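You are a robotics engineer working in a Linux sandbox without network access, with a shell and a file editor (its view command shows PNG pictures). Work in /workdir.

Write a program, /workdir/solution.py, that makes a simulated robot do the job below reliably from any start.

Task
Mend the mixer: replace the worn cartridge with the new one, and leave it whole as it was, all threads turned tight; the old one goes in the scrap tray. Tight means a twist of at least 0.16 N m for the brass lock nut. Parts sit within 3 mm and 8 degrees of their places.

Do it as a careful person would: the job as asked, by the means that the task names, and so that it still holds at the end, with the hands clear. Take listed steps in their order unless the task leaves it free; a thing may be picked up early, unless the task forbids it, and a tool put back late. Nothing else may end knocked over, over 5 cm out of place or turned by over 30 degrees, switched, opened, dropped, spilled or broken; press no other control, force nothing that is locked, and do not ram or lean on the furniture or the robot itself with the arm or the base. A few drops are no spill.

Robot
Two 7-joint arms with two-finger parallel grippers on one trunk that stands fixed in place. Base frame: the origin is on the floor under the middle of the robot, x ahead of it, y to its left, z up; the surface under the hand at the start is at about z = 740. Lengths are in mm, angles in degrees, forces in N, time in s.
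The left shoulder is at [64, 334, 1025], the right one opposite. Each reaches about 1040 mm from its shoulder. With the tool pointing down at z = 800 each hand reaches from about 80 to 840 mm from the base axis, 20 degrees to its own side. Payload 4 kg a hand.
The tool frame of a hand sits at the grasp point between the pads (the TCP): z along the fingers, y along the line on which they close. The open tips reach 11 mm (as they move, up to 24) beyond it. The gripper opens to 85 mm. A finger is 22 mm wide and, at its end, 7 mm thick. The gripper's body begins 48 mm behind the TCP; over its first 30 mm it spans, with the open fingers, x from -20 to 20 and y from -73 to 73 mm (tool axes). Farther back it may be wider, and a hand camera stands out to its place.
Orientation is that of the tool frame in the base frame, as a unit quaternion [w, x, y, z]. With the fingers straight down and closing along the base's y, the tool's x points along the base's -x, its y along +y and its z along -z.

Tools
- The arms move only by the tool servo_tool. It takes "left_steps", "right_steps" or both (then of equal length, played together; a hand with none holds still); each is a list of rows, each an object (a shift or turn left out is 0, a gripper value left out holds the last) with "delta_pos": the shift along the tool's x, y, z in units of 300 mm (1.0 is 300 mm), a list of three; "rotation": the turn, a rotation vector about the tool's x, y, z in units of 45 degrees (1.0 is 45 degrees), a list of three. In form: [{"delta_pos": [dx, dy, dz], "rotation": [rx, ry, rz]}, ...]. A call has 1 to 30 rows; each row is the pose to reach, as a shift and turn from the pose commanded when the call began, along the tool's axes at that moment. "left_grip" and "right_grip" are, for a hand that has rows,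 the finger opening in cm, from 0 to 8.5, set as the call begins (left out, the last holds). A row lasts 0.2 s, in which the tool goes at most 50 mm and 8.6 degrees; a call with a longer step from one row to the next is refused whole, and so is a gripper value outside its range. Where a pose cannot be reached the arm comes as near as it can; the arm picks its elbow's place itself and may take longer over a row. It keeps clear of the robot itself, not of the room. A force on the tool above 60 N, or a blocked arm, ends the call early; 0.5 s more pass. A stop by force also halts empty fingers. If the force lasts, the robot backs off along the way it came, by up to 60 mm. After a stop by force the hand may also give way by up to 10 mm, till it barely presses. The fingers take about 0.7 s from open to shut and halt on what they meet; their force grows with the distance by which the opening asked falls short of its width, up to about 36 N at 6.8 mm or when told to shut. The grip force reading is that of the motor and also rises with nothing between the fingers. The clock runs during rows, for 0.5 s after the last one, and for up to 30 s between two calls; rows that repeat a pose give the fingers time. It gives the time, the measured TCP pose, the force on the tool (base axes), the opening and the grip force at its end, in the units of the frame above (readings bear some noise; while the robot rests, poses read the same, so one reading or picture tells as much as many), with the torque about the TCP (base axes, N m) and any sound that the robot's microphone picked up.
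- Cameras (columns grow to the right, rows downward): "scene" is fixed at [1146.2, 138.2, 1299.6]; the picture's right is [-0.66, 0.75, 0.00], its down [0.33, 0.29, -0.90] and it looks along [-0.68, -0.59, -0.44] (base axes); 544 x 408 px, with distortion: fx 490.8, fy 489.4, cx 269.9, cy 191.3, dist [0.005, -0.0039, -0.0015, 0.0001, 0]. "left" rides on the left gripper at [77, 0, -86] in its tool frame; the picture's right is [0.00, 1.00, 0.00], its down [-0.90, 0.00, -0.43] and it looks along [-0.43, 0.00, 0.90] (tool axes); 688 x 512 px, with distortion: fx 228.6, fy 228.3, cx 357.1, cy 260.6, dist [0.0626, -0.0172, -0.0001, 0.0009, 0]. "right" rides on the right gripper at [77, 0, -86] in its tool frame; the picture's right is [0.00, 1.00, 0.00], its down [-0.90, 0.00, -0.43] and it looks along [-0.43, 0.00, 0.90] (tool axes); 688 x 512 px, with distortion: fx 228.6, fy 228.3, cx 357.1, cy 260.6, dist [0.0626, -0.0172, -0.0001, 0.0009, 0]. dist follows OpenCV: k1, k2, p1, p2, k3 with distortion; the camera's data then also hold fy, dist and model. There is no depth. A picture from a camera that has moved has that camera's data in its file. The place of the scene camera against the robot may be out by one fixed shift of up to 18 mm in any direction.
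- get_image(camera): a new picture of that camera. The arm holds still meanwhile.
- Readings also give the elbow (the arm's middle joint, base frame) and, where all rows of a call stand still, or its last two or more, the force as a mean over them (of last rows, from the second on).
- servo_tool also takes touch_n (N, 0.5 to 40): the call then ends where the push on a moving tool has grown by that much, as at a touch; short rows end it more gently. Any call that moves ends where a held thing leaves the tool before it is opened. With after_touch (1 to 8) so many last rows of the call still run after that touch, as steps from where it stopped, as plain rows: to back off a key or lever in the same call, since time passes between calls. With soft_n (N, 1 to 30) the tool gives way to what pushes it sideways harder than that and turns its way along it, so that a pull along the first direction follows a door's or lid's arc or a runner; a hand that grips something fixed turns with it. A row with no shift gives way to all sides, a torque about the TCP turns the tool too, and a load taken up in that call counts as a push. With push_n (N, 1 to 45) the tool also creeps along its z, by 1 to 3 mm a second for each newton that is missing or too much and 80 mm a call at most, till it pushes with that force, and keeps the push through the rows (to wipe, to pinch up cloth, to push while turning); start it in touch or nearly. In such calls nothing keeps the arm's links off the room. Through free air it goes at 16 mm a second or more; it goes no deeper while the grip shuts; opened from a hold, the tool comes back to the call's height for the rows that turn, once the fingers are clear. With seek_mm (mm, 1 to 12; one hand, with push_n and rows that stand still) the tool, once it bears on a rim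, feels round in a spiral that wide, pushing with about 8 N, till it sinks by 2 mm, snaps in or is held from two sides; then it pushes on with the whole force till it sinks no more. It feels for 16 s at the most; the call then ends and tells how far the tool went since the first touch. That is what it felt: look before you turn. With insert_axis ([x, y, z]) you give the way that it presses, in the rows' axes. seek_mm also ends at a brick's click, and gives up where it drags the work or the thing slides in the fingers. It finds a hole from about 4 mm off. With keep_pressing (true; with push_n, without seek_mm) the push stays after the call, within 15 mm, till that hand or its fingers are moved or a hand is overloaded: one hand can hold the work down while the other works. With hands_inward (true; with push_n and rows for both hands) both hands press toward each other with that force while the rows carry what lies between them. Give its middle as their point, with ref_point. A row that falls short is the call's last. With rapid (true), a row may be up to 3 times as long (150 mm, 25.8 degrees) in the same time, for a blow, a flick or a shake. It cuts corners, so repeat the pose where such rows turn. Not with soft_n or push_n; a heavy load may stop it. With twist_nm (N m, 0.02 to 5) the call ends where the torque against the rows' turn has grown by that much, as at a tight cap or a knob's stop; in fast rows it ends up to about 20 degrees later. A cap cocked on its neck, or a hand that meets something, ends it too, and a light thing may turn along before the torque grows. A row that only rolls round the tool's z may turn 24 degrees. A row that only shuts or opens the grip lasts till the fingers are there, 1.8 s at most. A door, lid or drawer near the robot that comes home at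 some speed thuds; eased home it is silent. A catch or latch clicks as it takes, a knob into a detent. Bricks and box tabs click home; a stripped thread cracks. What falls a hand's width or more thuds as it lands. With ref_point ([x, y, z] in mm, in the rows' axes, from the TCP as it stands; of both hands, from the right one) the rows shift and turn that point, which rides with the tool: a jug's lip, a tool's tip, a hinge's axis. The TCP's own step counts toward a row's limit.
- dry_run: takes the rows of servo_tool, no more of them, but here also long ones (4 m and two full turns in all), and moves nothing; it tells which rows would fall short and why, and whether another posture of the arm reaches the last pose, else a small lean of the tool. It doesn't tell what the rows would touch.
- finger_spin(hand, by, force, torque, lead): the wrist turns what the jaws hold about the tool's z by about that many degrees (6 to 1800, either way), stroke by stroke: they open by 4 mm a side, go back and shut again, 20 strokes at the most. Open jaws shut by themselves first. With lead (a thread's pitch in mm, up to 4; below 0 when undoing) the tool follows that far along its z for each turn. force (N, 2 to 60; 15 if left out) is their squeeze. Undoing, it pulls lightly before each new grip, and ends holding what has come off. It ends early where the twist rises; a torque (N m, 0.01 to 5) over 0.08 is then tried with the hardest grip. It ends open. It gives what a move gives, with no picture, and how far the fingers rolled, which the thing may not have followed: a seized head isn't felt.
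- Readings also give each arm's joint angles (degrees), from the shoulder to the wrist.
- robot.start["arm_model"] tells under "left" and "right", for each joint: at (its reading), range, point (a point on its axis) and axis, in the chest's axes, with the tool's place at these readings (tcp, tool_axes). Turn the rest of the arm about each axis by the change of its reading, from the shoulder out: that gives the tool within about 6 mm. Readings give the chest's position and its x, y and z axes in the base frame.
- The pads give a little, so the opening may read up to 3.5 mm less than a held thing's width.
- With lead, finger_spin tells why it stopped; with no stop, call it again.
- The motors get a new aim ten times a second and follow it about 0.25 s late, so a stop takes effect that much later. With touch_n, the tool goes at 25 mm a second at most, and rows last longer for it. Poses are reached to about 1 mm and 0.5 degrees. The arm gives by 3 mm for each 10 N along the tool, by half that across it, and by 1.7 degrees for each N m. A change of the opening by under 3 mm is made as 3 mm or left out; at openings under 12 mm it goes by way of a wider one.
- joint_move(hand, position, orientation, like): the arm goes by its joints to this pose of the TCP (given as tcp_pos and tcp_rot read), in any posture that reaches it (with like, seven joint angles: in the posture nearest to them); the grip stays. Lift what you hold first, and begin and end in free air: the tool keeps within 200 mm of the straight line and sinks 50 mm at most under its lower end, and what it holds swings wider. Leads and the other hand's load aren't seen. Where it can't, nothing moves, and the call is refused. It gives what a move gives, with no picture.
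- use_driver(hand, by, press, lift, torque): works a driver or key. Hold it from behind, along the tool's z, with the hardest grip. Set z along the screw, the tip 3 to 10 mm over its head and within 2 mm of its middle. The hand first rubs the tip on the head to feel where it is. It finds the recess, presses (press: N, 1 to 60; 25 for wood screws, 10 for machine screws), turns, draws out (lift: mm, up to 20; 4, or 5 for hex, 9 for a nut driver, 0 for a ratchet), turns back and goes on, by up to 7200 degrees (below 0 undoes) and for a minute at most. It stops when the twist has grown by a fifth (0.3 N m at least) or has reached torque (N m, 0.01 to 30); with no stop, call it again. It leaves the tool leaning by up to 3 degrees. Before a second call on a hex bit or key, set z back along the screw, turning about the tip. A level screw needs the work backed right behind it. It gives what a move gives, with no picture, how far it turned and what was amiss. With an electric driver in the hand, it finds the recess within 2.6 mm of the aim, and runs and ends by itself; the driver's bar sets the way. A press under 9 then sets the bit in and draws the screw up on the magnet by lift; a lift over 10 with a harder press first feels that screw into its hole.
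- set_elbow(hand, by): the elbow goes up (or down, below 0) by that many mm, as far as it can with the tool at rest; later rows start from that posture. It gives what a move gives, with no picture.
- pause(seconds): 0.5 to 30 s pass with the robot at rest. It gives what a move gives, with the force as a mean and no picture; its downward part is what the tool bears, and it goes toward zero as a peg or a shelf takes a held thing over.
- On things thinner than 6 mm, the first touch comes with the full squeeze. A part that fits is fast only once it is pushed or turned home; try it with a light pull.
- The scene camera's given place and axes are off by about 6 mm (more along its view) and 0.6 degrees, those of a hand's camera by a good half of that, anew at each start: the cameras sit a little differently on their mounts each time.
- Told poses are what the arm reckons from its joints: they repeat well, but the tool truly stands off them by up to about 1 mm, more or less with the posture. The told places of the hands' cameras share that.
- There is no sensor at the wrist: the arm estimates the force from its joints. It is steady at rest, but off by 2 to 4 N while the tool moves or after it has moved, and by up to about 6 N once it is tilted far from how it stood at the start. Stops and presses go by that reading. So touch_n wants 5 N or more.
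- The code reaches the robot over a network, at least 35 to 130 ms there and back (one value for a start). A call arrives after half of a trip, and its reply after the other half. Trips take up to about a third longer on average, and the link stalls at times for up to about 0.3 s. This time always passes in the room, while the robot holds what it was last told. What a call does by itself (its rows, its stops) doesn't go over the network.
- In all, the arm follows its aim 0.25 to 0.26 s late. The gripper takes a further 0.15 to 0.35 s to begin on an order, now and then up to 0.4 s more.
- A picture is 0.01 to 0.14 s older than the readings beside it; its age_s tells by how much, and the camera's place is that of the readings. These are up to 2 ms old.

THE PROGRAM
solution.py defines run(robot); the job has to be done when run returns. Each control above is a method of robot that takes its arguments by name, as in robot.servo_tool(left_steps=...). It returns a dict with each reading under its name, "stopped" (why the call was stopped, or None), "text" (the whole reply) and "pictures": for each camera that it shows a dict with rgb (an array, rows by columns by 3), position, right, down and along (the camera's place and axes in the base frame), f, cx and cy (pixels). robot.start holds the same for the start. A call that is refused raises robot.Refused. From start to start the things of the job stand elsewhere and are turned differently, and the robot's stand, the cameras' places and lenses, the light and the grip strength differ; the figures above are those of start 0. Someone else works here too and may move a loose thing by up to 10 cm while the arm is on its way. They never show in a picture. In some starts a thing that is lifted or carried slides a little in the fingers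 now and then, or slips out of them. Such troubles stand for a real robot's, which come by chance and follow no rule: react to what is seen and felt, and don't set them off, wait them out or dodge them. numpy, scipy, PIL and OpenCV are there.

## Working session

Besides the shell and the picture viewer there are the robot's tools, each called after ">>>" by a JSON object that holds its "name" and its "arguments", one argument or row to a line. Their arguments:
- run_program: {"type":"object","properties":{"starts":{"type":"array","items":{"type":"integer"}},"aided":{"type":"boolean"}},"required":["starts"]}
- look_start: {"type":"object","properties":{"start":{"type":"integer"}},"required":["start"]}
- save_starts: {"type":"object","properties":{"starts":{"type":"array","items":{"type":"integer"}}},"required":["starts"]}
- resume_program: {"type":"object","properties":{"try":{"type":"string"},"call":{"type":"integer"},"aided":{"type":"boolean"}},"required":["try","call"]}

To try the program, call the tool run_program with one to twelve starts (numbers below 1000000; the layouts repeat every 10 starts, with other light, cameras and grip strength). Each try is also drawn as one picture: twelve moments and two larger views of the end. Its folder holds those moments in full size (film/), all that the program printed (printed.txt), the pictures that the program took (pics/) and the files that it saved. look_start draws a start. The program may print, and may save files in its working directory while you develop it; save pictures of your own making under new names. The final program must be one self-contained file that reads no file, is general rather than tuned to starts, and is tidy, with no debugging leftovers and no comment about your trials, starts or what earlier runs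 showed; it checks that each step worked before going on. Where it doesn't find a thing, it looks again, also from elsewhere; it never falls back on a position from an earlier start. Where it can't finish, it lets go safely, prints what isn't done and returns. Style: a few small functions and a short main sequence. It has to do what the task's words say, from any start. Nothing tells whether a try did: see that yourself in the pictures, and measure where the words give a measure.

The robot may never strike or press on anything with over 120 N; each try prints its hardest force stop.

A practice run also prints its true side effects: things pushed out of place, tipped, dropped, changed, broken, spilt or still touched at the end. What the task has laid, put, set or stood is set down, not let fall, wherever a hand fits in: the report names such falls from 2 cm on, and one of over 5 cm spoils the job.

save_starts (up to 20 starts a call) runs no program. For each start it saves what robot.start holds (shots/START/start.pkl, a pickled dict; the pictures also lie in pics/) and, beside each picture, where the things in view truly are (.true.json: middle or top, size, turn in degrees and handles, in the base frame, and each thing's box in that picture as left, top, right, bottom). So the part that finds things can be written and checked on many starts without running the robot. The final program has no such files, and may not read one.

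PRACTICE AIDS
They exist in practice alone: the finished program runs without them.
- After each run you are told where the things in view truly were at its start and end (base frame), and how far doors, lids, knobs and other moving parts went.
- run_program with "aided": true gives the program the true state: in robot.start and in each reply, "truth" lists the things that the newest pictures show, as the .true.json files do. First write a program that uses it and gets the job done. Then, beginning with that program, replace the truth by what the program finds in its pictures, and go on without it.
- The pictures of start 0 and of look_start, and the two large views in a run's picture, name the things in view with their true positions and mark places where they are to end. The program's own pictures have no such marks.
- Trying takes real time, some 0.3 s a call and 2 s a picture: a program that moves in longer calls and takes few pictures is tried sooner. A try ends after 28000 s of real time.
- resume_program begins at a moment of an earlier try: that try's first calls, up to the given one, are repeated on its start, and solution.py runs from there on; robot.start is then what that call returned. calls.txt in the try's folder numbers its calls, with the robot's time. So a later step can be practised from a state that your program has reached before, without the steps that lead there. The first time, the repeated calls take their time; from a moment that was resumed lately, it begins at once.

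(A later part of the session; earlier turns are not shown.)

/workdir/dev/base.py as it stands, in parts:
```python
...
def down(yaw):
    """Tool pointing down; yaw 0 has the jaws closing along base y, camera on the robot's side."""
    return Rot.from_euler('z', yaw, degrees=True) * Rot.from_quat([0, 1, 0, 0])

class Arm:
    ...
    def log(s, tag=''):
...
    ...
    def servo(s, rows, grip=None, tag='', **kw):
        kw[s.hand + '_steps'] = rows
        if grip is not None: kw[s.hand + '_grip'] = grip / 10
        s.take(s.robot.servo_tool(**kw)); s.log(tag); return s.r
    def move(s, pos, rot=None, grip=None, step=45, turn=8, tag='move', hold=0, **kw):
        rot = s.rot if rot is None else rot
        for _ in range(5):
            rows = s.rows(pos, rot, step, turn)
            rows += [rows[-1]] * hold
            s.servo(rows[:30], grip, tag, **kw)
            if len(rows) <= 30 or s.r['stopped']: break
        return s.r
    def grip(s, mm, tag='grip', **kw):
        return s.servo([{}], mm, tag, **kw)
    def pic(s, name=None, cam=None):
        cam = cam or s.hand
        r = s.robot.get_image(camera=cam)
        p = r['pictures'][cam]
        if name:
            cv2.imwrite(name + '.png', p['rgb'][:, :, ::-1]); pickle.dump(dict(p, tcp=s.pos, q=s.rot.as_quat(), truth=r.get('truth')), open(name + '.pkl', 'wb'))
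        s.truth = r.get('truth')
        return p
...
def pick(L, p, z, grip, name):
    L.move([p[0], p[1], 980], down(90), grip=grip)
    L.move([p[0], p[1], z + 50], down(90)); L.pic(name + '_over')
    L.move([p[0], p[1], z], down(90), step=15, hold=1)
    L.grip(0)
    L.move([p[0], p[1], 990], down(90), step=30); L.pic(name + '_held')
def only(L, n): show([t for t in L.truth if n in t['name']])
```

>>> {"name": "resume_program", "arguments": {
  "try": "010_start3",
  "call": 172,
  "aided": true
}}

```text
start 3: the program ran to its end; ended at 565 s after 53 calls; force stops 0; side effects: mixer nut is still touched; picture: runs/011_start3/film.png
truly, at the start (base frame, mm): new cartridge middle [576.0, -145.0, 796.0], turned 130.0 degrees; tap lever middle [571.0, 68.0, 913.0], turned -90.0 degrees; chrome shroud middle [571.0, 30.0, 877.0], turned -90.0 degrees; scrap tray top [546.0, -270.0, 755.0], turned 90.0 degrees; mixer tap body middle [571.0, 67.0, 809.0], turned -90.0 degrees; blue work board middle [526.0, 60.0, 745.0], turned -90.0 degrees; scrap tray middle [546.0, -270.0, 763.0], turned -90.0 degrees
truly, at the end (base frame, mm): new cartridge middle [571.0, 30.0, 872.0], turned 130.0 degrees; tap lever middle [450.0, 338.0, 763.0], turned -89.0 degrees; brass lock nut middle [571.0, 30.0, 875.0], turned 88.0 degrees; chrome shroud middle [451.0, 199.0, 775.0], turned -90.0 degrees; worn cartridge middle [531.0, -284.0, 777.0], turned -171.0 degrees; scrap tray top [546.0, -270.0, 755.0], turned 90.0 degrees; mixer tap body middle [571.0, 67.0, 809.0], turned -90.0 degrees; blue work board middle [526.0, 60.0, 745.0], turned -90.0 degrees; mixer leaflet middle [862.0, 66.0, 873.0], turned -75.0 degrees; scrap tray middle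 [546.0, -270.0, 763.0], turned -90.0 degrees
48.0, 48.0, 42.0] yaw 88.0 tilt 0 [854.0, 896.0] {}
[552.1] a=-7 left pos [571.6  29.7 898.7] yaw 130.3 F [1.6 2.9 2.5] T [0.19, 0.08, 0.18] open 47.7 gf 31.6 j7 15.2 stop  []
      brass lock nut [571.0, 30.0, 875.0] [48.0, 48.0, 42.0] yaw 88.0 tilt 0 [854.0, 896.0] {}
[553.3] a=-10 left pos [571.   30.2 898.6] yaw 127.8 F [2.6 2.8 0.4] T [-0.06, 0.14, 0.09] open 47.1 gf 31.3 j7 17.3 stop  []
      brass lock nut [571.0, 30.0, 875.0] [48.0, 48.0, 42.0] yaw 88.0 tilt 0 [854.0, 896.0] {}
[554.5] a=-13 left pos [571.2  29.8 898.7] yaw 124.5 F [2.3 2.1 1. ] T [0.03, 0.09, 0.06] open 46.8 gf 30.1 j7 20.3 stop  []
      brass lock nut [571.0, 30.0, 875.0] [48.0, 48.0, 42.0] yaw 88.0 tilt 0 [854.0, 896.0] {}
[555.7] a=-16 left pos [571.1  30.  898.7] yaw 122.0 F [ 2.1  1.7 -0.4] T [0.04, 0.09, 0.36] open 46.8 gf 29.2 j7 22.6 stop  []
      brass lock nut [571.0, 30.0, 875.0] [48.0, 48.0, 42.0] yaw 88.0 tilt 0 [854.0, 896.0] {}
[557.0] a=-19 left pos [571.   30.1 898.7] yaw 118.9 F [2.7 0.3 0.3] T [-0.02, 0.06, 0.58] open 47.1 gf 30.7 j7 25.2 stop  []
      brass lock nut [571.0, 30.0, 875.0] [48.0, 48.0, 42.0] yaw 88.0 tilt 0 [854.0, 896.0] {}
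[558.2] a=-22 left pos [571.2  29.7 898.7] yaw 115.6 F [0.8 1.8 1.1] T [0.03, -0.19, 0.45] open 47.1 gf 31.4 j7 28.0 stop  []
      brass lock nut [571.0, 30.0, 875.0] [48.0, 48.0, 42.0] yaw 88.0 tilt 0 [854.0, 896.0] {}
[560.2] a=-25 left pos [571.1  29.6 899.1] yaw 112.3 F [ 2.7 -0.9 -1.8] T [-0.06, -0.06, 0.17] open 47.7 gf 31.8 j7 31.1 stop  []
      brass lock nut [571.0, 30.0, 875.0] [48.0, 48.0, 42.0] yaw 88.0 tilt 0 [854.0, 896.0] {}
[561.4] a=-28 left pos [570.9  30.1 899.3] yaw 110.0 F [ 0.7 -1.5 -1.3] T [-0.17, 0.06, 0.22] open 47.7 gf 32.2 j7 33.2 stop  []
      brass lock nut [571.0, 30.0, 875.0] [48.0, 48.0, 42.0] yaw 88.0 tilt 0 [854.0, 896.0] {}
[562.6] a=-31 left pos [570.9  30.1 899.6] yaw 106.5 F [-1.6 -0.6  1.9] T [0.09, -0.09, 0.23] open 47.7 gf 31.9 j7 36.3 stop  []
      brass lock nut [571.0, 30.0, 875.0] [48.0, 48.0, 42.0] yaw 88.0 tilt 0 [854.0, 896.0] {}
[563.9] a=-34 left pos [571.   29.4 899.8] yaw 103.5 F [-2.5 -1.2  0.5] T [-0.03, -0.16, -0.02] open 47.1 gf 31.1 j7 38.7 stop  []
      brass lock nut [571.0, 30.0, 875.0] [48.0, 48.0, 42.0] yaw 88.0 tilt 0 [854.0, 896.0] {}
[565.1] a=-37 left pos [570.8  30.4 900. ] yaw 100.4 F [-5.  -1.2  2. ] T [-0.11, -0.4, 0.11] open 46.8 gf 30.0 j7 41.8 stop  []
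      brass lock nut [571.0, 30.0, 875.0] [48.0, 48.0, 42.0] yaw 88.0 tilt 0 [854.0, 896.0] {}
```

```bash
cd /workdir; cat runs/011*/printed.txt | paste - - | sed 's/left pos//; s/brass lock nut//; s/\[48.0, 48.0, 42.0\]//' | cut -c1-230 | head -3;  cat runs/011*/printed.txt | tail -n +2 | paste - - | sed 's/left pos//; s/brass lock nut//; s/\[48.0, 48.0, 42.0\]//' | cut -c1-230
```

```text
[531.7] grip  [571.3  30.2 899.1] yaw 137.7 F [-0.9 -0.3  0.3] T [-0.09, -0.04, -0.14] open 47.7 gf 31.9 j7 8.3 stop  []	[532.9] a=2 left pos [571.3  30.3 899.1] yaw 139.4 F [0.1 0.2 0.8] T [-0.2, 0.07, -0.41] open 47.1 gf 31.0 j7
       [571.0, 30.0, 875.0]  yaw 88.0 tilt 0 [854.0, 896.0] {}	[534.1] a=4  [571.1  30.5 899.1] yaw 141.7 F [-1.   0.2  1.3] T [-0.1, 0.1, -0.19] open 47.1 gf 30.5 j7 5.1 stop  []
       [571.0, 30.0, 875.0]  yaw 88.0 tilt 0 [854.0, 896.0] {}	[535.3] a=6  [571.7  30.2 899.2] yaw 143.6 F [0.9 1.9 0.6] T [-0.08, 0.05, -0.16] open 46.8 gf 29.4 j7 3.6 stop  []
[532.9] a=2  [571.3  30.3 899.1] yaw 139.4 F [0.1 0.2 0.8] T [-0.2, 0.07, -0.41] open 47.1 gf 31.0 j7 7.0 stop  []	       [571.0, 30.0, 875.0]  yaw 88.0 tilt 0 [854.0, 896.0] {}
[534.1] a=4  [571.1  30.5 899.1] yaw 141.7 F [-1.   0.2  1.3] T [-0.1, 0.1, -0.19] open 47.1 gf 30.5 j7 5.1 stop  []	       [571.0, 30.0, 875.0]  yaw 88.0 tilt 0 [854.0, 896.0] {}
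[535.3] a=6  [571.7  30.2 899.2] yaw 143.6 F [0.9 1.9 0.6] T [-0.08, 0.05, -0.16] open 46.8 gf 29.4 j7 3.6 stop  []	       [571.0, 30.0, 875.0]  yaw 88.0 tilt 0 [854.0, 896.0] {}
[536.5] a=8  [571.7  30.2 899.3] yaw 145.4 F [ 3.1  1.4 -0.1] T [-0.11, -0.02, -0.43] open 46.8 gf 29.8 j7 2.0 stop  []	       [571.0, 30.0, 875.0]  yaw 90.0 tilt 0 [854.0, 896.0] {}
[537.8] a=10  [571.8  30.1 899.3] yaw 148.0 F [2.7 1.7 1.1] T [-0.27, 0.01, -0.4] open 46.8 gf 29.3 j7 -0.3 stop  []	       [571.0, 30.0, 875.0]  yaw 92.0 tilt 0 [854.0, 896.0] {}
[539.0] a=12  [571.7  30.2 899.3] yaw 149.5 F [4.2 0.7 0.3] T [-0.28, 0.07, -0.35] open 46.8 gf 29.6 j7 -1.6 stop  []	       [571.0, 30.0, 875.0]  yaw 94.0 tilt 0 [854.0, 896.0] {}
[540.4] a=20  [571.7  30.3 899.3] yaw 157.7 F [4.1 1.2 1.3] T [-0.42, 0.17, -0.29] open 46.8 gf 29.4 j7 -9.1 stop  []	       [571.0, 30.0, 875.0]  yaw 102.0 tilt 0 [854.0, 896.0] {}
[541.8] a=30  [571.7  30.4 899.4] yaw 167.8 F [4.2 0.9 1.7] T [-0.31, 0.1, -0.2] open 46.8 gf 29.5 j7 -17.9 stop  []	       [571.0, 30.0, 875.0]  yaw 112.0 tilt 0 [854.0, 896.0] {}
[543.3] a=20  [571.7  30.3 899.3] yaw 158.4 F [6.1 2.5 1.4] T [-0.07, 0.1, 0.15] open 46.8 gf 29.3 j7 -9.7 stop  []	       [571.0, 30.0, 875.0]  yaw 103.0 tilt 0 [854.0, 896.0] {}
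[544.7] a=12  [571.6  30.2 899.3] yaw 150.2 F [4.2 1.6 2.3] T [-0.17, -0.21, 0.22] open 46.8 gf 30.0 j7 -2.4 stop  []	       [571.0, 30.0, 875.0]  yaw 94.0 tilt 0 [854.0, 896.0] {}
[545.9] a=8  [571.6  30.1 899.3] yaw 145.6 F [4.1 0.2 1.4] T [0.08, -0.38, 0.3] open 46.8 gf 29.8 j7 1.6 stop  []	       [571.0, 30.0, 875.0]  yaw 90.0 tilt 0 [854.0, 896.0] {}
[547.2] a=5  [571.3  30.3 899.3] yaw 143.2 F [4.1 1.1 1.9] T [-0.04, -0.17, 0.34] open 46.8 gf 30.5 j7 3.8 stop  []	       [571.0, 30.0, 875.0]  yaw 88.0 tilt 0 [854.0, 896.0] {}
[548.4] a=2  [570.1  31.  899.2] yaw 139.5 F [3.8 3.1 2.7] T [0.0, 0.07, 0.31] open 47.1 gf 31.2 j7 7.0 stop  []	       [571.0, 30.0, 875.0]  yaw 88.0 tilt 0 [854.0, 896.0] {}
[549.6] a=-1  [570.5  30.7 899.1] yaw 136.7 F [1.6 3.3 3.3] T [0.34, 0.02, 0.26] open 47.7 gf 31.6 j7 9.5 stop  []	       [571.0, 30.0, 875.0]  yaw 88.0 tilt 0 [854.0, 896.0] {}
[550.9] a=-4  [571.1  30.2 898.9] yaw 133.7 F [0.8 2.6 2.7] T [0.37, -0.03, 0.23] open 47.7 gf 32.1 j7 12.2 stop  []	       [571.0, 30.0, 875.0]  yaw 88.0 tilt 0 [854.0, 896.0] {}
[552.1] a=-7  [571.6  29.7 898.7] yaw 130.3 F [1.6 2.9 2.5] T [0.19, 0.08, 0.18] open 47.7 gf 31.6 j7 15.2 stop  []	       [571.0, 30.0, 875.0]  yaw 88.0 tilt 0 [854.0, 896.0] {}
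[553.3] a=-10  [571.   30.2 898.6] yaw 127.8 F [2.6 2.8 0.4] T [-0.06, 0.14, 0.09] open 47.1 gf 31.3 j7 17.3 stop  []	       [571.0, 30.0, 875.0]  yaw 88.0 tilt 0 [854.0, 896.0] {}
[554.5] a=-13  [571.2  29.8 898.7] yaw 124.5 F [2.3 2.1 1. ] T [0.03, 0.09, 0.06] open 46.8 gf 30.1 j7 20.3 stop  []	       [571.0, 30.0, 875.0]  yaw 88.0 tilt 0 [854.0, 896.0] {}
[555.7] a=-16  [571.1  30.  898.7] yaw 122.0 F [ 2.1  1.7 -0.4] T [0.04, 0.09, 0.36] open 46.8 gf 29.2 j7 22.6 stop  []	       [571.0, 30.0, 875.0]  yaw 88.0 tilt 0 [854.0, 896.0] {}
[557.0] a=-19  [571.   30.1 898.7] yaw 118.9 F [2.7 0.3 0.3] T [-0.02, 0.06, 0.58] open 47.1 gf 30.7 j7 25.2 stop  []	       [571.0, 30.0, 875.0]  yaw 88.0 tilt 0 [854.0, 896.0] {}
[558.2] a=-22  [571.2  29.7 898.7] yaw 115.6 F [0.8 1.8 1.1] T [0.03, -0.19, 0.45] open 47.1 gf 31.4 j7 28.0 stop  []	       [571.0, 30.0, 875.0]  yaw 88.0 tilt 0 [854.0, 896.0] {}
[560.2] a=-25  [571.1  29.6 899.1] yaw 112.3 F [ 2.7 -0.9 -1.8] T [-0.06, -0.06, 0.17] open 47.7 gf 31.8 j7 31.1 stop  []	       [571.0, 30.0, 875.0]  yaw 88.0 tilt 0 [854.0, 896.0] {}
[561.4] a=-28  [570.9  30.1 899.3] yaw 110.0 F [ 0.7 -1.5 -1.3] T [-0.17, 0.06, 0.22] open 47.7 gf 32.2 j7 33.2 stop  []	       [571.0, 30.0, 875.0]  yaw 88.0 tilt 0 [854.0, 896.0] {}
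[562.6] a=-31  [570.9  30.1 899.6] yaw 106.5 F [-1.6 -0.6  1.9] T [0.09, -0.09, 0.23] open 47.7 gf 31.9 j7 36.3 stop  []	       [571.0, 30.0, 875.0]  yaw 88.0 tilt 0 [854.0, 896.0] {}
[563.9] a=-34  [571.   29.4 899.8] yaw 103.5 F [-2.5 -1.2  0.5] T [-0.03, -0.16, -0.02] open 47.1 gf 31.1 j7 38.7 stop  []	       [571.0, 30.0, 875.0]  yaw 88.0 tilt 0 [854.0, 896.0] {}
[565.1] a=-37  [570.8  30.4 900. ] yaw 100.4 F [-5.  -1.2  2. ] T [-0.11, -0.4, 0.11] open 46.8 gf 30.0 j7 41.8 stop  []	       [571.0, 30.0, 875.0]  yaw 88.0 tilt 0 [854.0, 896.0] {}
```

```bash
cd /workdir; cat > dev/e9.py <<'EOF'
def run(robot):
    L = Arm(robot, 'left')
    tap = np.array([571, 30, 0.])
    L.move(tap + [0, 0, 980], step=20)
    pick(L, [451, 199], 799, 72, 'shroud')
    L.move(tap + [0, 0, 985], down(90)); L.pic('shroud_above')
    L.move(tap + [0, 0, 955], down(90), step=15, hold=1)
    L.move(tap + [0, 0, 890], down(90), step=4, touch_n=6); L.pic('shroud_in'); only(L, 'shroud')
    L.move(L.pos - [0, 0, 12], down(90), step=2, touch_n=15); L.pic('shroud_in2'); only(L, 'shroud')
    L.move(L.pos - [0, 0, 12], down(90), step=2, touch_n=25); L.pic('shroud_in3'); only(L, 'shroud')
    L.grip(72)
    L.move(tap + [0, 0, 980], step=20); L.pic('shroud_left'); only(L, 'shroud')
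    pick(L, [450, 300], 777, 62, 'lever')
    L.move(tap + [0, 0, 960], down(90)); L.pic('lever_above')
    L.move(tap + [0, 0, 950], down(90), step=15, hold=1)
    L.move(tap + [0, 0, 920], down(90), step=3, touch_n=6); L.pic('lever_in'); only(L, 'lever')
    L.move(L.pos - [0, 0, 12], down(90), step=2, touch_n=15); L.pic('lever_in2'); only(L, 'lever')
    L.move(L.pos - [0, 0, 12], down(90), step=2, touch_n=25); L.pic('lever_in3'); only(L, 'lever')
    L.grip(72)
    L.move(tap + [0, 0, 980], step=20); L.pic('lever_left'); only(L, 'lever')
EOF
cat dev/base.py dev/e9.py > solution.py
```

```text
(no output)
```

>>> {"name": "resume_program", "arguments": {
  "try": "010_start3",
  "call": 172,
  "aided": true
}}

```text
start 3: the program ran to its end; ended at 580 s after 39 calls; force stops 0; side effects: none; picture: runs/012_start3/film.png
truly, at the start (base frame, mm): new cartridge middle [576.0, -145.0, 796.0], turned 130.0 degrees; tap lever middle [571.0, 68.0, 913.0], turned -90.0 degrees; chrome shroud middle [571.0, 30.0, 877.0], turned -90.0 degrees; scrap tray top [546.0, -270.0, 755.0], turned 90.0 degrees; mixer tap body middle [571.0, 67.0, 809.0], turned -90.0 degrees; blue work board middle [526.0, 60.0, 745.0], turned -90.0 degrees; scrap tray middle [546.0, -270.0, 763.0], turned -90.0 degrees
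truly, at the end (base frame, mm): tap lever middle [570.0, 68.0, 915.0], turned -89.0 degrees; chrome shroud middle [571.0, 30.0, 878.0], turned -90.0 degrees; worn cartridge middle [531.0, -284.0, 777.0], turned -170.0 degrees; scrap tray top [546.0, -270.0, 755.0], turned 90.0 degrees; mixer tap body middle [571.0, 67.0, 809.0], turned -90.0 degrees; blue work board middle [526.0, 60.0, 745.0], turned -90.0 degrees; mixer leaflet middle [862.0, 66.0, 873.0], turned -75.0 degrees; scrap tray middle [546.0, -270.0, 763.0], turned -90.0 degrees
me shroud [572.0, 30.0, 878.0] [53.0, 53.0, 48.0] yaw -91.0 tilt 0 [854.0, 902.0] {}
[555.3] grip left pos [571.5  29.  902.6] yaw 89.8 F [-0.2  0.9  0.9] T [-0.16, 0.0, -0.13] open 71.9 gf 0.0 j7 51.2 stop  []
[556.7] move left pos [570.4  30.1 967.9] yaw 89.8 F [ 0.  -1.1  1. ] T [-0.03, 0.16, -0.14] open 71.9 gf 0.0 j7 52.3 stop  []
      chrome shroud [571.0, 30.0, 878.0] [53.0, 53.0, 48.0] yaw -90.0 tilt 0 [854.0, 902.0] {}
[558.9] move left pos [450.1 300.9 979. ] yaw 90.0 F [-0.5 -0.7  0. ] T [0.04, 0.0, -0.11] open 62.0 gf 0.1 j7 79.9 stop  []
[560.2] move left pos [450.2 298.8 826.9] yaw 89.9 F [0.  0.2 0.7] T [-0.07, 0.17, -0.34] open 62.0 gf 0.1 j7 73.0 stop  []
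[561.9] move left pos [450.  301.1 776.7] yaw 90.0 F [ 0.4  1.2 -0.3] T [-0.12, 0.21, -0.01] open 62.0 gf 0.0 j7 70.7 stop  []
[563.8] grip left pos [450.3 301.1 776.9] yaw 90.0 F [0.  2.2 0.1] T [-0.17, 0.22, -0.07] open 41.9 gf 31.2 j7 70.5 stop  []
[565.9] move left pos [449.  299.4 990.9] yaw 90.0 F [-0.7  1.1  0. ] T [0.01, -0.01, -0.05] open 41.9 gf 31.7 j7 79.3 stop  []
[568.1] move left pos [571.6  30.5 959.9] yaw 90.0 F [ 0.3  0.1 -1. ] T [-0.04, 0.19, -0.06] open 41.9 gf 31.8 j7 51.3 stop  []
[569.2] move left pos [571.9  30.4 949.7] yaw 90.0 F [ 0.5 -0.3  0.2] T [-0.07, 0.28, -0.02] open 41.9 gf 31.4 j7 51.1 stop  []
[571.7] move left pos [571.1  30.9 927.9] yaw 90.0 F [-0.9  3.1  0.9] T [-0.13, 0.08, 0.04] open 41.9 gf 31.0 j7 50.6 stop stopped in row 10 (left hand): the force on the tool changed by as much as was asked; the  []
      tap lever [571.0, 67.0, 915.0] [119.0, 42.0, 25.0] yaw -89.0 tilt 0 [902.0, 928.0] {}
[573.9] move left pos [571.2  30.9 927.7] yaw 89.9 F [-1.   2.3  1.2] T [-0.23, 0.08, 0.05] open 41.9 gf 31.3 j7 50.7 stop stopped in row 7 (left hand): the force on the tool changed by as much as was asked; the c []
      tap lever [571.0, 67.0, 915.0] [119.0, 42.0, 25.0] yaw -89.0 tilt 0 [902.0, 927.0] {}
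[576.0] move left pos [571.3  30.4 927.5] yaw 90.2 F [-3.5  6.  17.1] T [-0.18, 0.09, 0.0] open 41.9 gf 32.1 j7 50.5 stop  []
      tap lever [571.0, 67.0, 914.0] [119.0, 42.0, 25.0] yaw -89.0 tilt 0 [902.0, 927.0] {}
[578.3] grip left pos [571.   30.6 927.8] yaw 90.2 F [-0.8  1.4 -0.1] T [-0.25, 0.05, 0.05] open 71.9 gf 0.0 j7 50.5 stop  []
[579.5] move left pos [570.7  28.5 967.5] yaw 90.1 F [-0.1  0.6  0. ] T [-0.25, -0.01, -0.26] open 71.9 gf 0.1 j7 51.3 stop  []
      tap lever [570.0, 68.0, 915.0] [119.0, 42.0, 25.0] yaw -89.0 tilt 0 [902.0, 927.0] {}
```

```bash
cd /workdir; cat runs/012*/printed.txt | sed 's/stopped in row/STOP/; s/(left hand).*asked; the *c* /../' | cut -c1-190
```

```text
[531.4] move left pos [570.7  29.2 980.2] yaw 137.7 F [-0.2  0.5 -0.8] T [0.03, -0.04, -0.2] open 71.3 gf 0.1 j7 8.9 stop  []
[533.2] move left pos [450.3 198.8 980.9] yaw 89.6 F [0.7 0.2 0.6] T [0.1, 0.19, -0.12] open 71.3 gf 0.0 j7 65.0 stop  []
[534.3] move left pos [451.  200.2 848.3] yaw 90.3 F [-0.1 -0.3  0.9] T [-0.07, 0.02, 0.07] open 71.3 gf 0.0 j7 60.2 stop  []
[536.0] move left pos [450.5 198.1 799.4] yaw 89.9 F [ 0.9  1.5 -0.9] T [-0.15, 0.18, -0.09] open 71.3 gf 0.0 j7 57.5 stop  []
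[537.9] grip left pos [451.  198.1 799.6] yaw 89.9 F [ 0.3  1.2 -1.1] T [-0.07, 0.1, -0.11] open 52.7 gf 31.7 j7 57.5 stop  []
[540.6] move left pos [451.7 199.9 989.4] yaw 90.0 F [-0.9  0.   0.8] T [-0.01, -0.05, -0.09] open 52.7 gf 31.3 j7 65.0 stop  []
[543.0] move left pos [571.3  30.7 986. ] yaw 90.0 F [-0.4  0.4  0.8] T [-0.01, 0.01, -0.07] open 52.7 gf 31.5 j7 52.4 stop  []
[545.2] move left pos [570.9  29.1 953.4] yaw 90.0 F [-0.7  0.6  0.4] T [-0.19, -0.12, -0.13] open 52.7 gf 31.7 j7 51.8 stop  []
[548.9] move left pos [571.1  29.3 903. ] yaw 89.9 F [-1.3  0.6  1.9] T [-0.1, -0.12, -0.01] open 52.7 gf 31.7 j7 50.9 stop STOP 16 ..[]
      chrome shroud [571.0, 31.0, 878.0] [53.0, 53.0, 48.0] yaw -90.0 tilt 0 [854.0, 903.0] {}
[551.2] move left pos [571.4  29.  902.9] yaw 90.4 F [-1.4  0.9  2. ] T [-0.14, 0.0, -0.15] open 52.7 gf 31.8 j7 50.6 stop STOP 7 ..[]
      chrome shroud [571.0, 30.0, 878.0] [53.0, 53.0, 48.0] yaw -90.0 tilt 0 [854.0, 902.0] {}
[553.2] move left pos [571.7  28.9 902.1] yaw 89.8 F [-4.4  2.4 18.4] T [-0.13, 0.0, -0.12] open 52.7 gf 31.5 j7 51.3 stop  []
      chrome shroud [572.0, 30.0, 878.0] [53.0, 53.0, 48.0] yaw -91.0 tilt 0 [854.0, 902.0] {}
[555.3] grip left pos [571.5  29.  902.6] yaw 89.8 F [-0.2  0.9  0.9] T [-0.16, 0.0, -0.13] open 71.9 gf 0.0 j7 51.2 stop  []
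[556.7] move left pos [570.4  30.1 967.9] yaw 89.8 F [ 0.  -1.1  1. ] T [-0.03, 0.16, -0.14] open 71.9 gf 0.0 j7 52.3 stop  []
      chrome shroud [571.0, 30.0, 878.0] [53.0, 53.0, 48.0] yaw -90.0 tilt 0 [854.0, 902.0] {}
[558.9] move left pos [450.1 300.9 979. ] yaw 90.0 F [-0.5 -0.7  0. ] T [0.04, 0.0, -0.11] open 62.0 gf 0.1 j7 79.9 stop  []
[560.2] move left pos [450.2 298.8 826.9] yaw 89.9 F [0.  0.2 0.7] T [-0.07, 0.17, -0.34] open 62.0 gf 0.1 j7 73.0 stop  []
[561.9] move left pos [450.  301.1 776.7] yaw 90.0 F [ 0.4  1.2 -0.3] T [-0.12, 0.21, -0.01] open 62.0 gf 0.0 j7 70.7 stop  []
[563.8] grip left pos [450.3 301.1 776.9] yaw 90.0 F [0.  2.2 0.1] T [-0.17, 0.22, -0.07] open 41.9 gf 31.2 j7 70.5 stop  []
[565.9] move left pos [449.  299.4 990.9] yaw 90.0 F [-0.7  1.1  0. ] T [0.01, -0.01, -0.05] open 41.9 gf 31.7 j7 79.3 stop  []
[568.1] move left pos [571.6  30.5 959.9] yaw 90.0 F [ 0.3  0.1 -1. ] T [-0.04, 0.19, -0.06] open 41.9 gf 31.8 j7 51.3 stop  []
[569.2] move left pos [571.9  30.4 949.7] yaw 90.0 F [ 0.5 -0.3  0.2] T [-0.07, 0.28, -0.02] open 41.9 gf 31.4 j7 51.1 stop  []
[571.7] move left pos [571.1  30.9 927.9] yaw 90.0 F [-0.9  3.1  0.9] T [-0.13, 0.08, 0.04] open 41.9 gf 31.0 j7 50.6 stop STOP 10 ..[]
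      tap lever [571.0, 67.0, 915.0] [119.0, 42.0, 25.0] yaw -89.0 tilt 0 [902.0, 928.0] {}
[573.9] move left pos [571.2  30.9 927.7] yaw 89.9 F [-1.   2.3  1.2] T [-0.23, 0.08, 0.05] open 41.9 gf 31.3 j7 50.7 stop STOP 7 ..[]
      tap lever [571.0, 67.0, 915.0] [119.0, 42.0, 25.0] yaw -89.0 tilt 0 [902.0, 927.0] {}
[576.0] move left pos [571.3  30.4 927.5] yaw 90.2 F [-3.5  6.  17.1] T [-0.18, 0.09, 0.0] open 41.9 gf 32.1 j7 50.5 stop  []
      tap lever [571.0, 67.0, 914.0] [119.0, 42.0, 25.0] yaw -89.0 tilt 0 [902.0, 927.0] {}
[578.3] grip left pos [571.   30.6 927.8] yaw 90.2 F [-0.8  1.4 -0.1] T [-0.25, 0.05, 0.05] open 71.9 gf 0.0 j7 50.5 stop  []
[579.5] move left pos [570.7  28.5 967.5] yaw 90.1 F [-0.1  0.6  0. ] T [-0.25, -0.01, -0.26] open 71.9 gf 0.1 j7 51.3 stop  []
      tap lever [570.0, 68.0, 915.0] [119.0, 42.0, 25.0] yaw -89.0 tilt 0 [902.0, 927.0] {}
```

```bash
cd /workdir; sed -n 178,190p runs/012_start3/calls.txt; cat > dev/e10.py <<'EOF'
def run(robot):
    L = Arm(robot, 'left')
    tap = np.array([571, 30, 0.])
    L.log('start')
    for f in (15, 25, 32, 40):
        L.servo([{}] * 8, push_n=f, tag='push %d' % f); L.pic(); only(L, 'shroud')
    p = L.pos.copy()
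    for k in range(8):
        L.servo([dict(delta_pos=[0, 0, -2 / 300])] * 2, tag='up');
    L.pic(); only(L, 'shroud')
EOF
cat dev/base.py dev/e10.py > solution.py
```

```text
178 537.9 s servo_tool
179 540.6 s servo_tool
180 540.6 s get_image
181 543.0 s servo_tool
182 543.0 s get_image
183 545.2 s servo_tool
184 548.9 s servo_tool
185 548.9 s get_image
186 551.2 s servo_tool
187 551.2 s get_image
188 553.2 s servo_tool
189 553.3 s get_image
190 555.3 s servo_tool
```

>>> {"name": "resume_program", "arguments": {
  "try": "012_start3",
  "call": 184,
  "aided": true
}}

```text
start 3: the program ran to its end; ended at 565 s after 17 calls; force stops 0; side effects: mixer body is still touched; mixer cartridge is still touched; mixer shroud is still touched; picture: runs/013_start3/film.png
truly, at the start (base frame, mm): new cartridge middle [576.0, -145.0, 796.0], turned 130.0 degrees; tap lever middle [571.0, 68.0, 913.0], turned -90.0 degrees; chrome shroud middle [571.0, 30.0, 877.0], turned -90.0 degrees; scrap tray top [546.0, -270.0, 755.0], turned 90.0 degrees; mixer tap body middle [571.0, 67.0, 809.0], turned -90.0 degrees; blue work board middle [526.0, 60.0, 745.0], turned -90.0 degrees; scrap tray middle [546.0, -270.0, 763.0], turned -90.0 degrees
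truly, at the end (base frame, mm): new cartridge middle [572.0, 30.0, 872.0], turned 130.0 degrees; tap lever middle [450.0, 338.0, 763.0], turned -89.0 degrees; brass lock nut middle [571.0, 30.0, 875.0], turned 88.0 degrees; chrome shroud middle [571.0, 30.0, 877.0], turned -90.0 degrees; worn cartridge middle [531.0, -284.0, 777.0], turned -171.0 degrees; scrap tray top [546.0, -270.0, 755.0], turned 90.0 degrees; mixer tap body middle [571.0, 67.0, 809.0], turned -90.0 degrees; blue work board middle [526.0, 60.0, 745.0], turned -90.0 degrees; mixer leaflet middle [862.0, 66.0, 873.0], turned -75.0 degrees; scrap tray middle [546.0, -270.0, 763.0], turned -90.0 degrees
[548.9] start left pos [571.1  29.3 902.8] yaw 89.8 F [-1.3  0.6  1.9] T [-0.1, -0.12, -0.01] open 52.7 gf 31.4 j7 50.9 stop stopped in row 16 (left hand): the force on the tool changed by as much as was asked; the  []
[551.0] push 15 left pos [571.5  28.9 902.4] yaw 89.8 F [-4.1  1.9 14.2] T [-0.01, 0.02, -0.02] open 52.7 gf 31.4 j7 50.9 stop  []
      chrome shroud [572.0, 30.0, 878.0] [53.0, 53.0, 48.0] yaw -90.0 tilt 0 [854.0, 902.0] {}
[553.2] push 25 left pos [570.8  28.  893.2] yaw 89.9 F [-5.3  1.6 20.7] T [0.15, 0.24, 0.04] open 52.7 gf 31.2 j7 50.7 stop  ['heard: snap']
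      chrome shroud [571.0, 30.0, 877.0] [53.0, 53.0, 48.0] yaw -90.0 tilt 0 [853.0, 901.0] {}
[555.5] push 32 left pos [571.   27.  869.1] yaw 90.0 F [-5.6  1.8 26.3] T [0.3, 0.65, -0.02] open 52.7 gf 32.2 j7 50.1 stop  []
      chrome shroud [571.0, 30.0, 877.0] [53.0, 53.0, 48.0] yaw -90.0 tilt 0 [853.0, 901.0] {}
[557.7] push 40 left pos [571.1  26.9 868.8] yaw 90.0 F [-10.6   4.1  37.9] T [0.32, 0.07, 0.3] open 53.3 gf 32.2 j7 50.1 stop  []
      chrome shroud [571.0, 30.0, 877.0] [53.0, 53.0, 48.0] yaw -90.0 tilt 0 [853.0, 901.0] {}
[558.7] up left pos [571.1  26.9 868.8] yaw 90.0 F [-10.2   4.2  37.4] T [0.28, 0.23, 0.32] open 53.3 gf 32.2 j7 50.1 stop  []
[559.7] up left pos [571.1  26.9 868.9] yaw 90.0 F [-9.3  3.4 34.2] T [0.28, 0.1, 0.3] open 52.7 gf 31.8 j7 50.1 stop  []
[560.6] up left pos [571.2  26.9 868.9] yaw 90.0 F [-7.6  2.7 31.3] T [0.25, 0.4, 0.35] open 52.7 gf 32.4 j7 50.1 stop  []
[561.6] up left pos [571.2  26.9 869. ] yaw 90.0 F [-6.6  2.4 30.4] T [0.26, 0.79, 0.05] open 52.7 gf 32.9 j7 50.1 stop  []
[562.5] up left pos [571.2  26.9 869. ] yaw 90.0 F [-5.9  2.2 28. ] T [0.26, 0.71, -0.03] open 52.7 gf 32.4 j7 50.2 stop  []
[563.5] up left pos [571.2  26.9 869.1] yaw 90.0 F [-4.7  1.1 24.3] T [0.22, 0.68, 0.01] open 52.7 gf 32.0 j7 50.2 stop  []
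[564.5] up left pos [571.3  26.9 869.1] yaw 90.0 F [-3.6  0.3 21. ] T [0.23, 0.68, 0.07] open 52.7 gf 31.6 j7 50.1 stop  []
[565.4] up left pos [571.3  26.9 869.2] yaw 90.0 F [-3.5 -0.1 18.2] T [0.28, 0.29, -0.02] open 52.7 gf 31.4 j7 50.2 stop  []
      chrome shroud [571.0, 30.0, 877.0] [53.0, 53.0, 48.0] yaw -90.0 tilt 0 [853.0, 901.0] {}
```

```bash
cd /workdir; cat runs/013*/printed.txt | sed 's/stopped in row/STOP/; s/(left hand).*asked; the *c* /../' | cut -c1-250
```

```text
[548.9] start left pos [571.1  29.3 902.8] yaw 89.8 F [-1.3  0.6  1.9] T [-0.1, -0.12, -0.01] open 52.7 gf 31.4 j7 50.9 stop STOP 16 ..[]
[551.0] push 15 left pos [571.5  28.9 902.4] yaw 89.8 F [-4.1  1.9 14.2] T [-0.01, 0.02, -0.02] open 52.7 gf 31.4 j7 50.9 stop  []
      chrome shroud [572.0, 30.0, 878.0] [53.0, 53.0, 48.0] yaw -90.0 tilt 0 [854.0, 902.0] {}
[553.2] push 25 left pos [570.8  28.  893.2] yaw 89.9 F [-5.3  1.6 20.7] T [0.15, 0.24, 0.04] open 52.7 gf 31.2 j7 50.7 stop  ['heard: snap']
      chrome shroud [571.0, 30.0, 877.0] [53.0, 53.0, 48.0] yaw -90.0 tilt 0 [853.0, 901.0] {}
[555.5] push 32 left pos [571.   27.  869.1] yaw 90.0 F [-5.6  1.8 26.3] T [0.3, 0.65, -0.02] open 52.7 gf 32.2 j7 50.1 stop  []
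      chrome shroud [571.0, 30.0, 877.0] [53.0, 53.0, 48.0] yaw -90.0 tilt 0 [853.0, 901.0] {}
[557.7] push 40 left pos [571.1  26.9 868.8] yaw 90.0 F [-10.6   4.1  37.9] T [0.32, 0.07, 0.3] open 53.3 gf 32.2 j7 50.1 stop  []
      chrome shroud [571.0, 30.0, 877.0] [53.0, 53.0, 48.0] yaw -90.0 tilt 0 [853.0, 901.0] {}
[558.7] up left pos [571.1  26.9 868.8] yaw 90.0 F [-10.2   4.2  37.4] T [0.28, 0.23, 0.32] open 53.3 gf 32.2 j7 50.1 stop  []
[559.7] up left pos [571.1  26.9 868.9] yaw 90.0 F [-9.3  3.4 34.2] T [0.28, 0.1, 0.3] open 52.7 gf 31.8 j7 50.1 stop  []
[560.6] up left pos [571.2  26.9 868.9] yaw 90.0 F [-7.6  2.7 31.3] T [0.25, 0.4, 0.35] open 52.7 gf 32.4 j7 50.1 stop  []
[561.6] up left pos [571.2  26.9 869. ] yaw 90.0 F [-6.6  2.4 30.4] T [0.26, 0.79, 0.05] open 52.7 gf 32.9 j7 50.1 stop  []
[562.5] up left pos [571.2  26.9 869. ] yaw 90.0 F [-5.9  2.2 28. ] T [0.26, 0.71, -0.03] open 52.7 gf 32.4 j7 50.2 stop  []
[563.5] up left pos [571.2  26.9 869.1] yaw 90.0 F [-4.7  1.1 24.3] T [0.22, 0.68, 0.01] open 52.7 gf 32.0 j7 50.2 stop  []
[564.5] up left pos [571.3  26.9 869.1] yaw 90.0 F [-3.6  0.3 21. ] T [0.23, 0.68, 0.07] open 52.7 gf 31.6 j7 50.1 stop  []
[565.4] up left pos [571.3  26.9 869.2] yaw 90.0 F [-3.5 -0.1 18.2] T [0.28, 0.29, -0.02] open 52.7 gf 31.4 j7 50.2 stop  []
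      chrome shroud [571.0, 30.0, 877.0] [53.0, 53.0, 48.0] yaw -90.0 tilt 0 [853.0, 901.0] {}
```

```bash
cd /workdir; ls . dev runs; cat dev/base.py
```

```text
.:
dev
pics
runs
shots
solution.py
start0

dev:
base.py
e1.py
e10.py
e2.py
e3.py
e4.py
e5.py
e6.py
e7.py
e8.py
e9.py
mont.py

runs:
002_start1
003_start3
004_start3
005_start3
006_start3
007_start3
008_start3
009_start3
010_start3
011_start3
012_start3
013_start3
import numpy as np, cv2, pickle
from scipy.spatial.transform import Rotation as Rot
np.set_printoptions(precision=2, suppress=True, linewidth=160)

def down(yaw):
    """Tool pointing down; yaw 0 has the jaws closing along base y, camera on the robot's side."""
    return Rot.from_euler('z', yaw, degrees=True) * Rot.from_quat([0, 1, 0, 0])

class Arm:
    def __init__(s, robot, hand):
        s.robot, s.hand = robot, hand; s.sgn = 1 if hand == 'left' else -1
        s.take(robot.start)
    def take(s, r):
        s.r = r
        s.pos = np.array(r[s.hand + '_tcp_pos'], float)
        w, x, y, z = r[s.hand + '_tcp_rot']
        s.rot = Rot.from_quat([x, y, z, w])
        s.force = np.array(r[s.hand + '_wrist_force']); s.torque = np.array(r[s.hand + '_torque'])
        s.opening = r[s.hand + '_opening']; s.gf = r[s.hand + '_grip_force']; s.joints = r[s.hand + '_joint angles']
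        return r
    def yaw(s):
        m = s.rot.as_matrix(); return np.degrees(np.arctan2(-m[1,0], -m[0,0]))
    def log(s, tag=''):
        extra = [l for l in s.r['text'].split('\n') if not l.startswith(('stopped in', 'left_', 'right_', 'chest', 'time', 'pictures', 'left joints', 'right joints'))]
        print(f"[{s.r['time']:.1f}] {tag} {s.hand} pos {s.pos} yaw {s.yaw():.1f} F {s.force} T {np.round(s.torque,3).tolist()} open {s.opening} gf {s.gf} j7 {s.joints[6]} stop {(s.r['stopped'] or '')[:90]} {extra}")
    def rows(s, pos, rot, step=45, turn=8, n=None):
        d = s.rot.inv().apply(np.asarray(pos, float) - s.pos)
        rv = (s.rot.inv() * rot).as_rotvec(degrees=True)
        if np.linalg.norm(rv[:2]) < 20 + 0.1*abs(rv[2]) and abs(s.joints[6] + s.sgn * rv[2]) > 172:
            a = np.linalg.norm(rv); rv = rv / a * (a - 360)
        n = n or int(max(1, np.ceil(np.linalg.norm(d) / step), np.ceil(np.linalg.norm(rv) / turn)))
        return [dict(delta_pos=(d * k / n / 300).tolist(), rotation=(rv * k / n / 45).tolist()) for k in range(1, n + 1)]
    def servo(s, rows, grip=None, tag='', **kw):
        kw[s.hand + '_steps'] = rows
        if grip is not None: kw[s.hand + '_grip'] = grip / 10
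        s.take(s.robot.servo_tool(**kw)); s.log(tag); return s.r
    def move(s, pos, rot=None, grip=None, step=45, turn=8, tag='move', hold=0, **kw):
        rot = s.rot if rot is None else rot
        for _ in range(5):
            rows = s.rows(pos, rot, step, turn)
            rows += [rows[-1]] * hold
            s.servo(rows[:30], grip, tag, **kw)
            if len(rows) <= 30 or s.r['stopped']: break
        return s.r
    def grip(s, mm, tag='grip', **kw):
        return s.servo([{}], mm, tag, **kw)
    def pic(s, name=None, cam=None):
        cam = cam or s.hand
        r = s.robot.get_image(camera=cam)
        p = r['pictures'][cam]
        if name:
            cv2.imwrite(name + '.png', p['rgb'][:, :, ::-1]); pickle.dump(dict(p, tcp=s.pos, q=s.rot.as_quat(), truth=r.get('truth')), open(name + '.pkl', 'wb'))
        s.truth = r.get('truth')
        return p
    def look_at(s, target, eye, **kw):
        along = np.asarray(target, float) - eye; along /= np.linalg.norm(along)
        right = np.cross([0, 0, 1], along); right /= np.linalg.norm(right)
        dn = np.cross(along, right)
        C = np.array([[0, 1, 0], [-0.9024, 0, -0.4308], [-0.4308, 0, 0.9024]]).T
        R = Rot.from_matrix(np.array([right, dn, along]).T @ C.T)
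        return s.move(np.asarray(eye, float) - R.apply([77, 0, -86]), R, **kw)
def things(r):
    return {t['name']: t for t in r['truth'] if 'centre' in t}
def show(truth, names=('lever','shroud','nut','ring','cartridge','washer','collar')):
    for t in truth or []:
        if 'centre' in t and not any(n in t['name'] for n in ('board','tray','leaflet','body','towel')):
            print('     ', t['name'], t['centre'], t.get('size'), 'yaw', t.get('yaw'), 'tilt', t.get('tilt'), t.get('foot_top_z'), {k:v for k,v in t.items() if k not in ('name','centre','size','yaw','tilt','foot_top_z','box')})
def spin(A, **kw):
    A.take(A.robot.finger_spin(hand=A.hand, **kw)); A.log('spin %s' % kw)
def park(L, p, z, grip, name):
    L.move([p[0], p[1], L.pos[2]]); L.pic(name+'_carry')
    L.move([p[0], p[1], z + 12], step=30)
    L.move([p[0], p[1], z - 12], step=4, touch_n=6)
    L.grip(grip); L.pic(name+'_down')
    L.move([p[0], p[1], z + 70]); L.pic(name+'_left'); show(L.truth)
    L.move([p[0], p[1], 980])
def pick(L, p, z, grip, name):
    L.move([p[0], p[1], 980], down(90), grip=grip)
    L.move([p[0], p[1], z + 50], down(90)); L.pic(name + '_over')
    L.move([p[0], p[1], z], down(90), step=15, hold=1)
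    L.grip(0)
    L.move([p[0], p[1], 990], down(90), step=30); L.pic(name + '_held')
def only(L, n): show([t for t in L.truth if n in t['name']])
```

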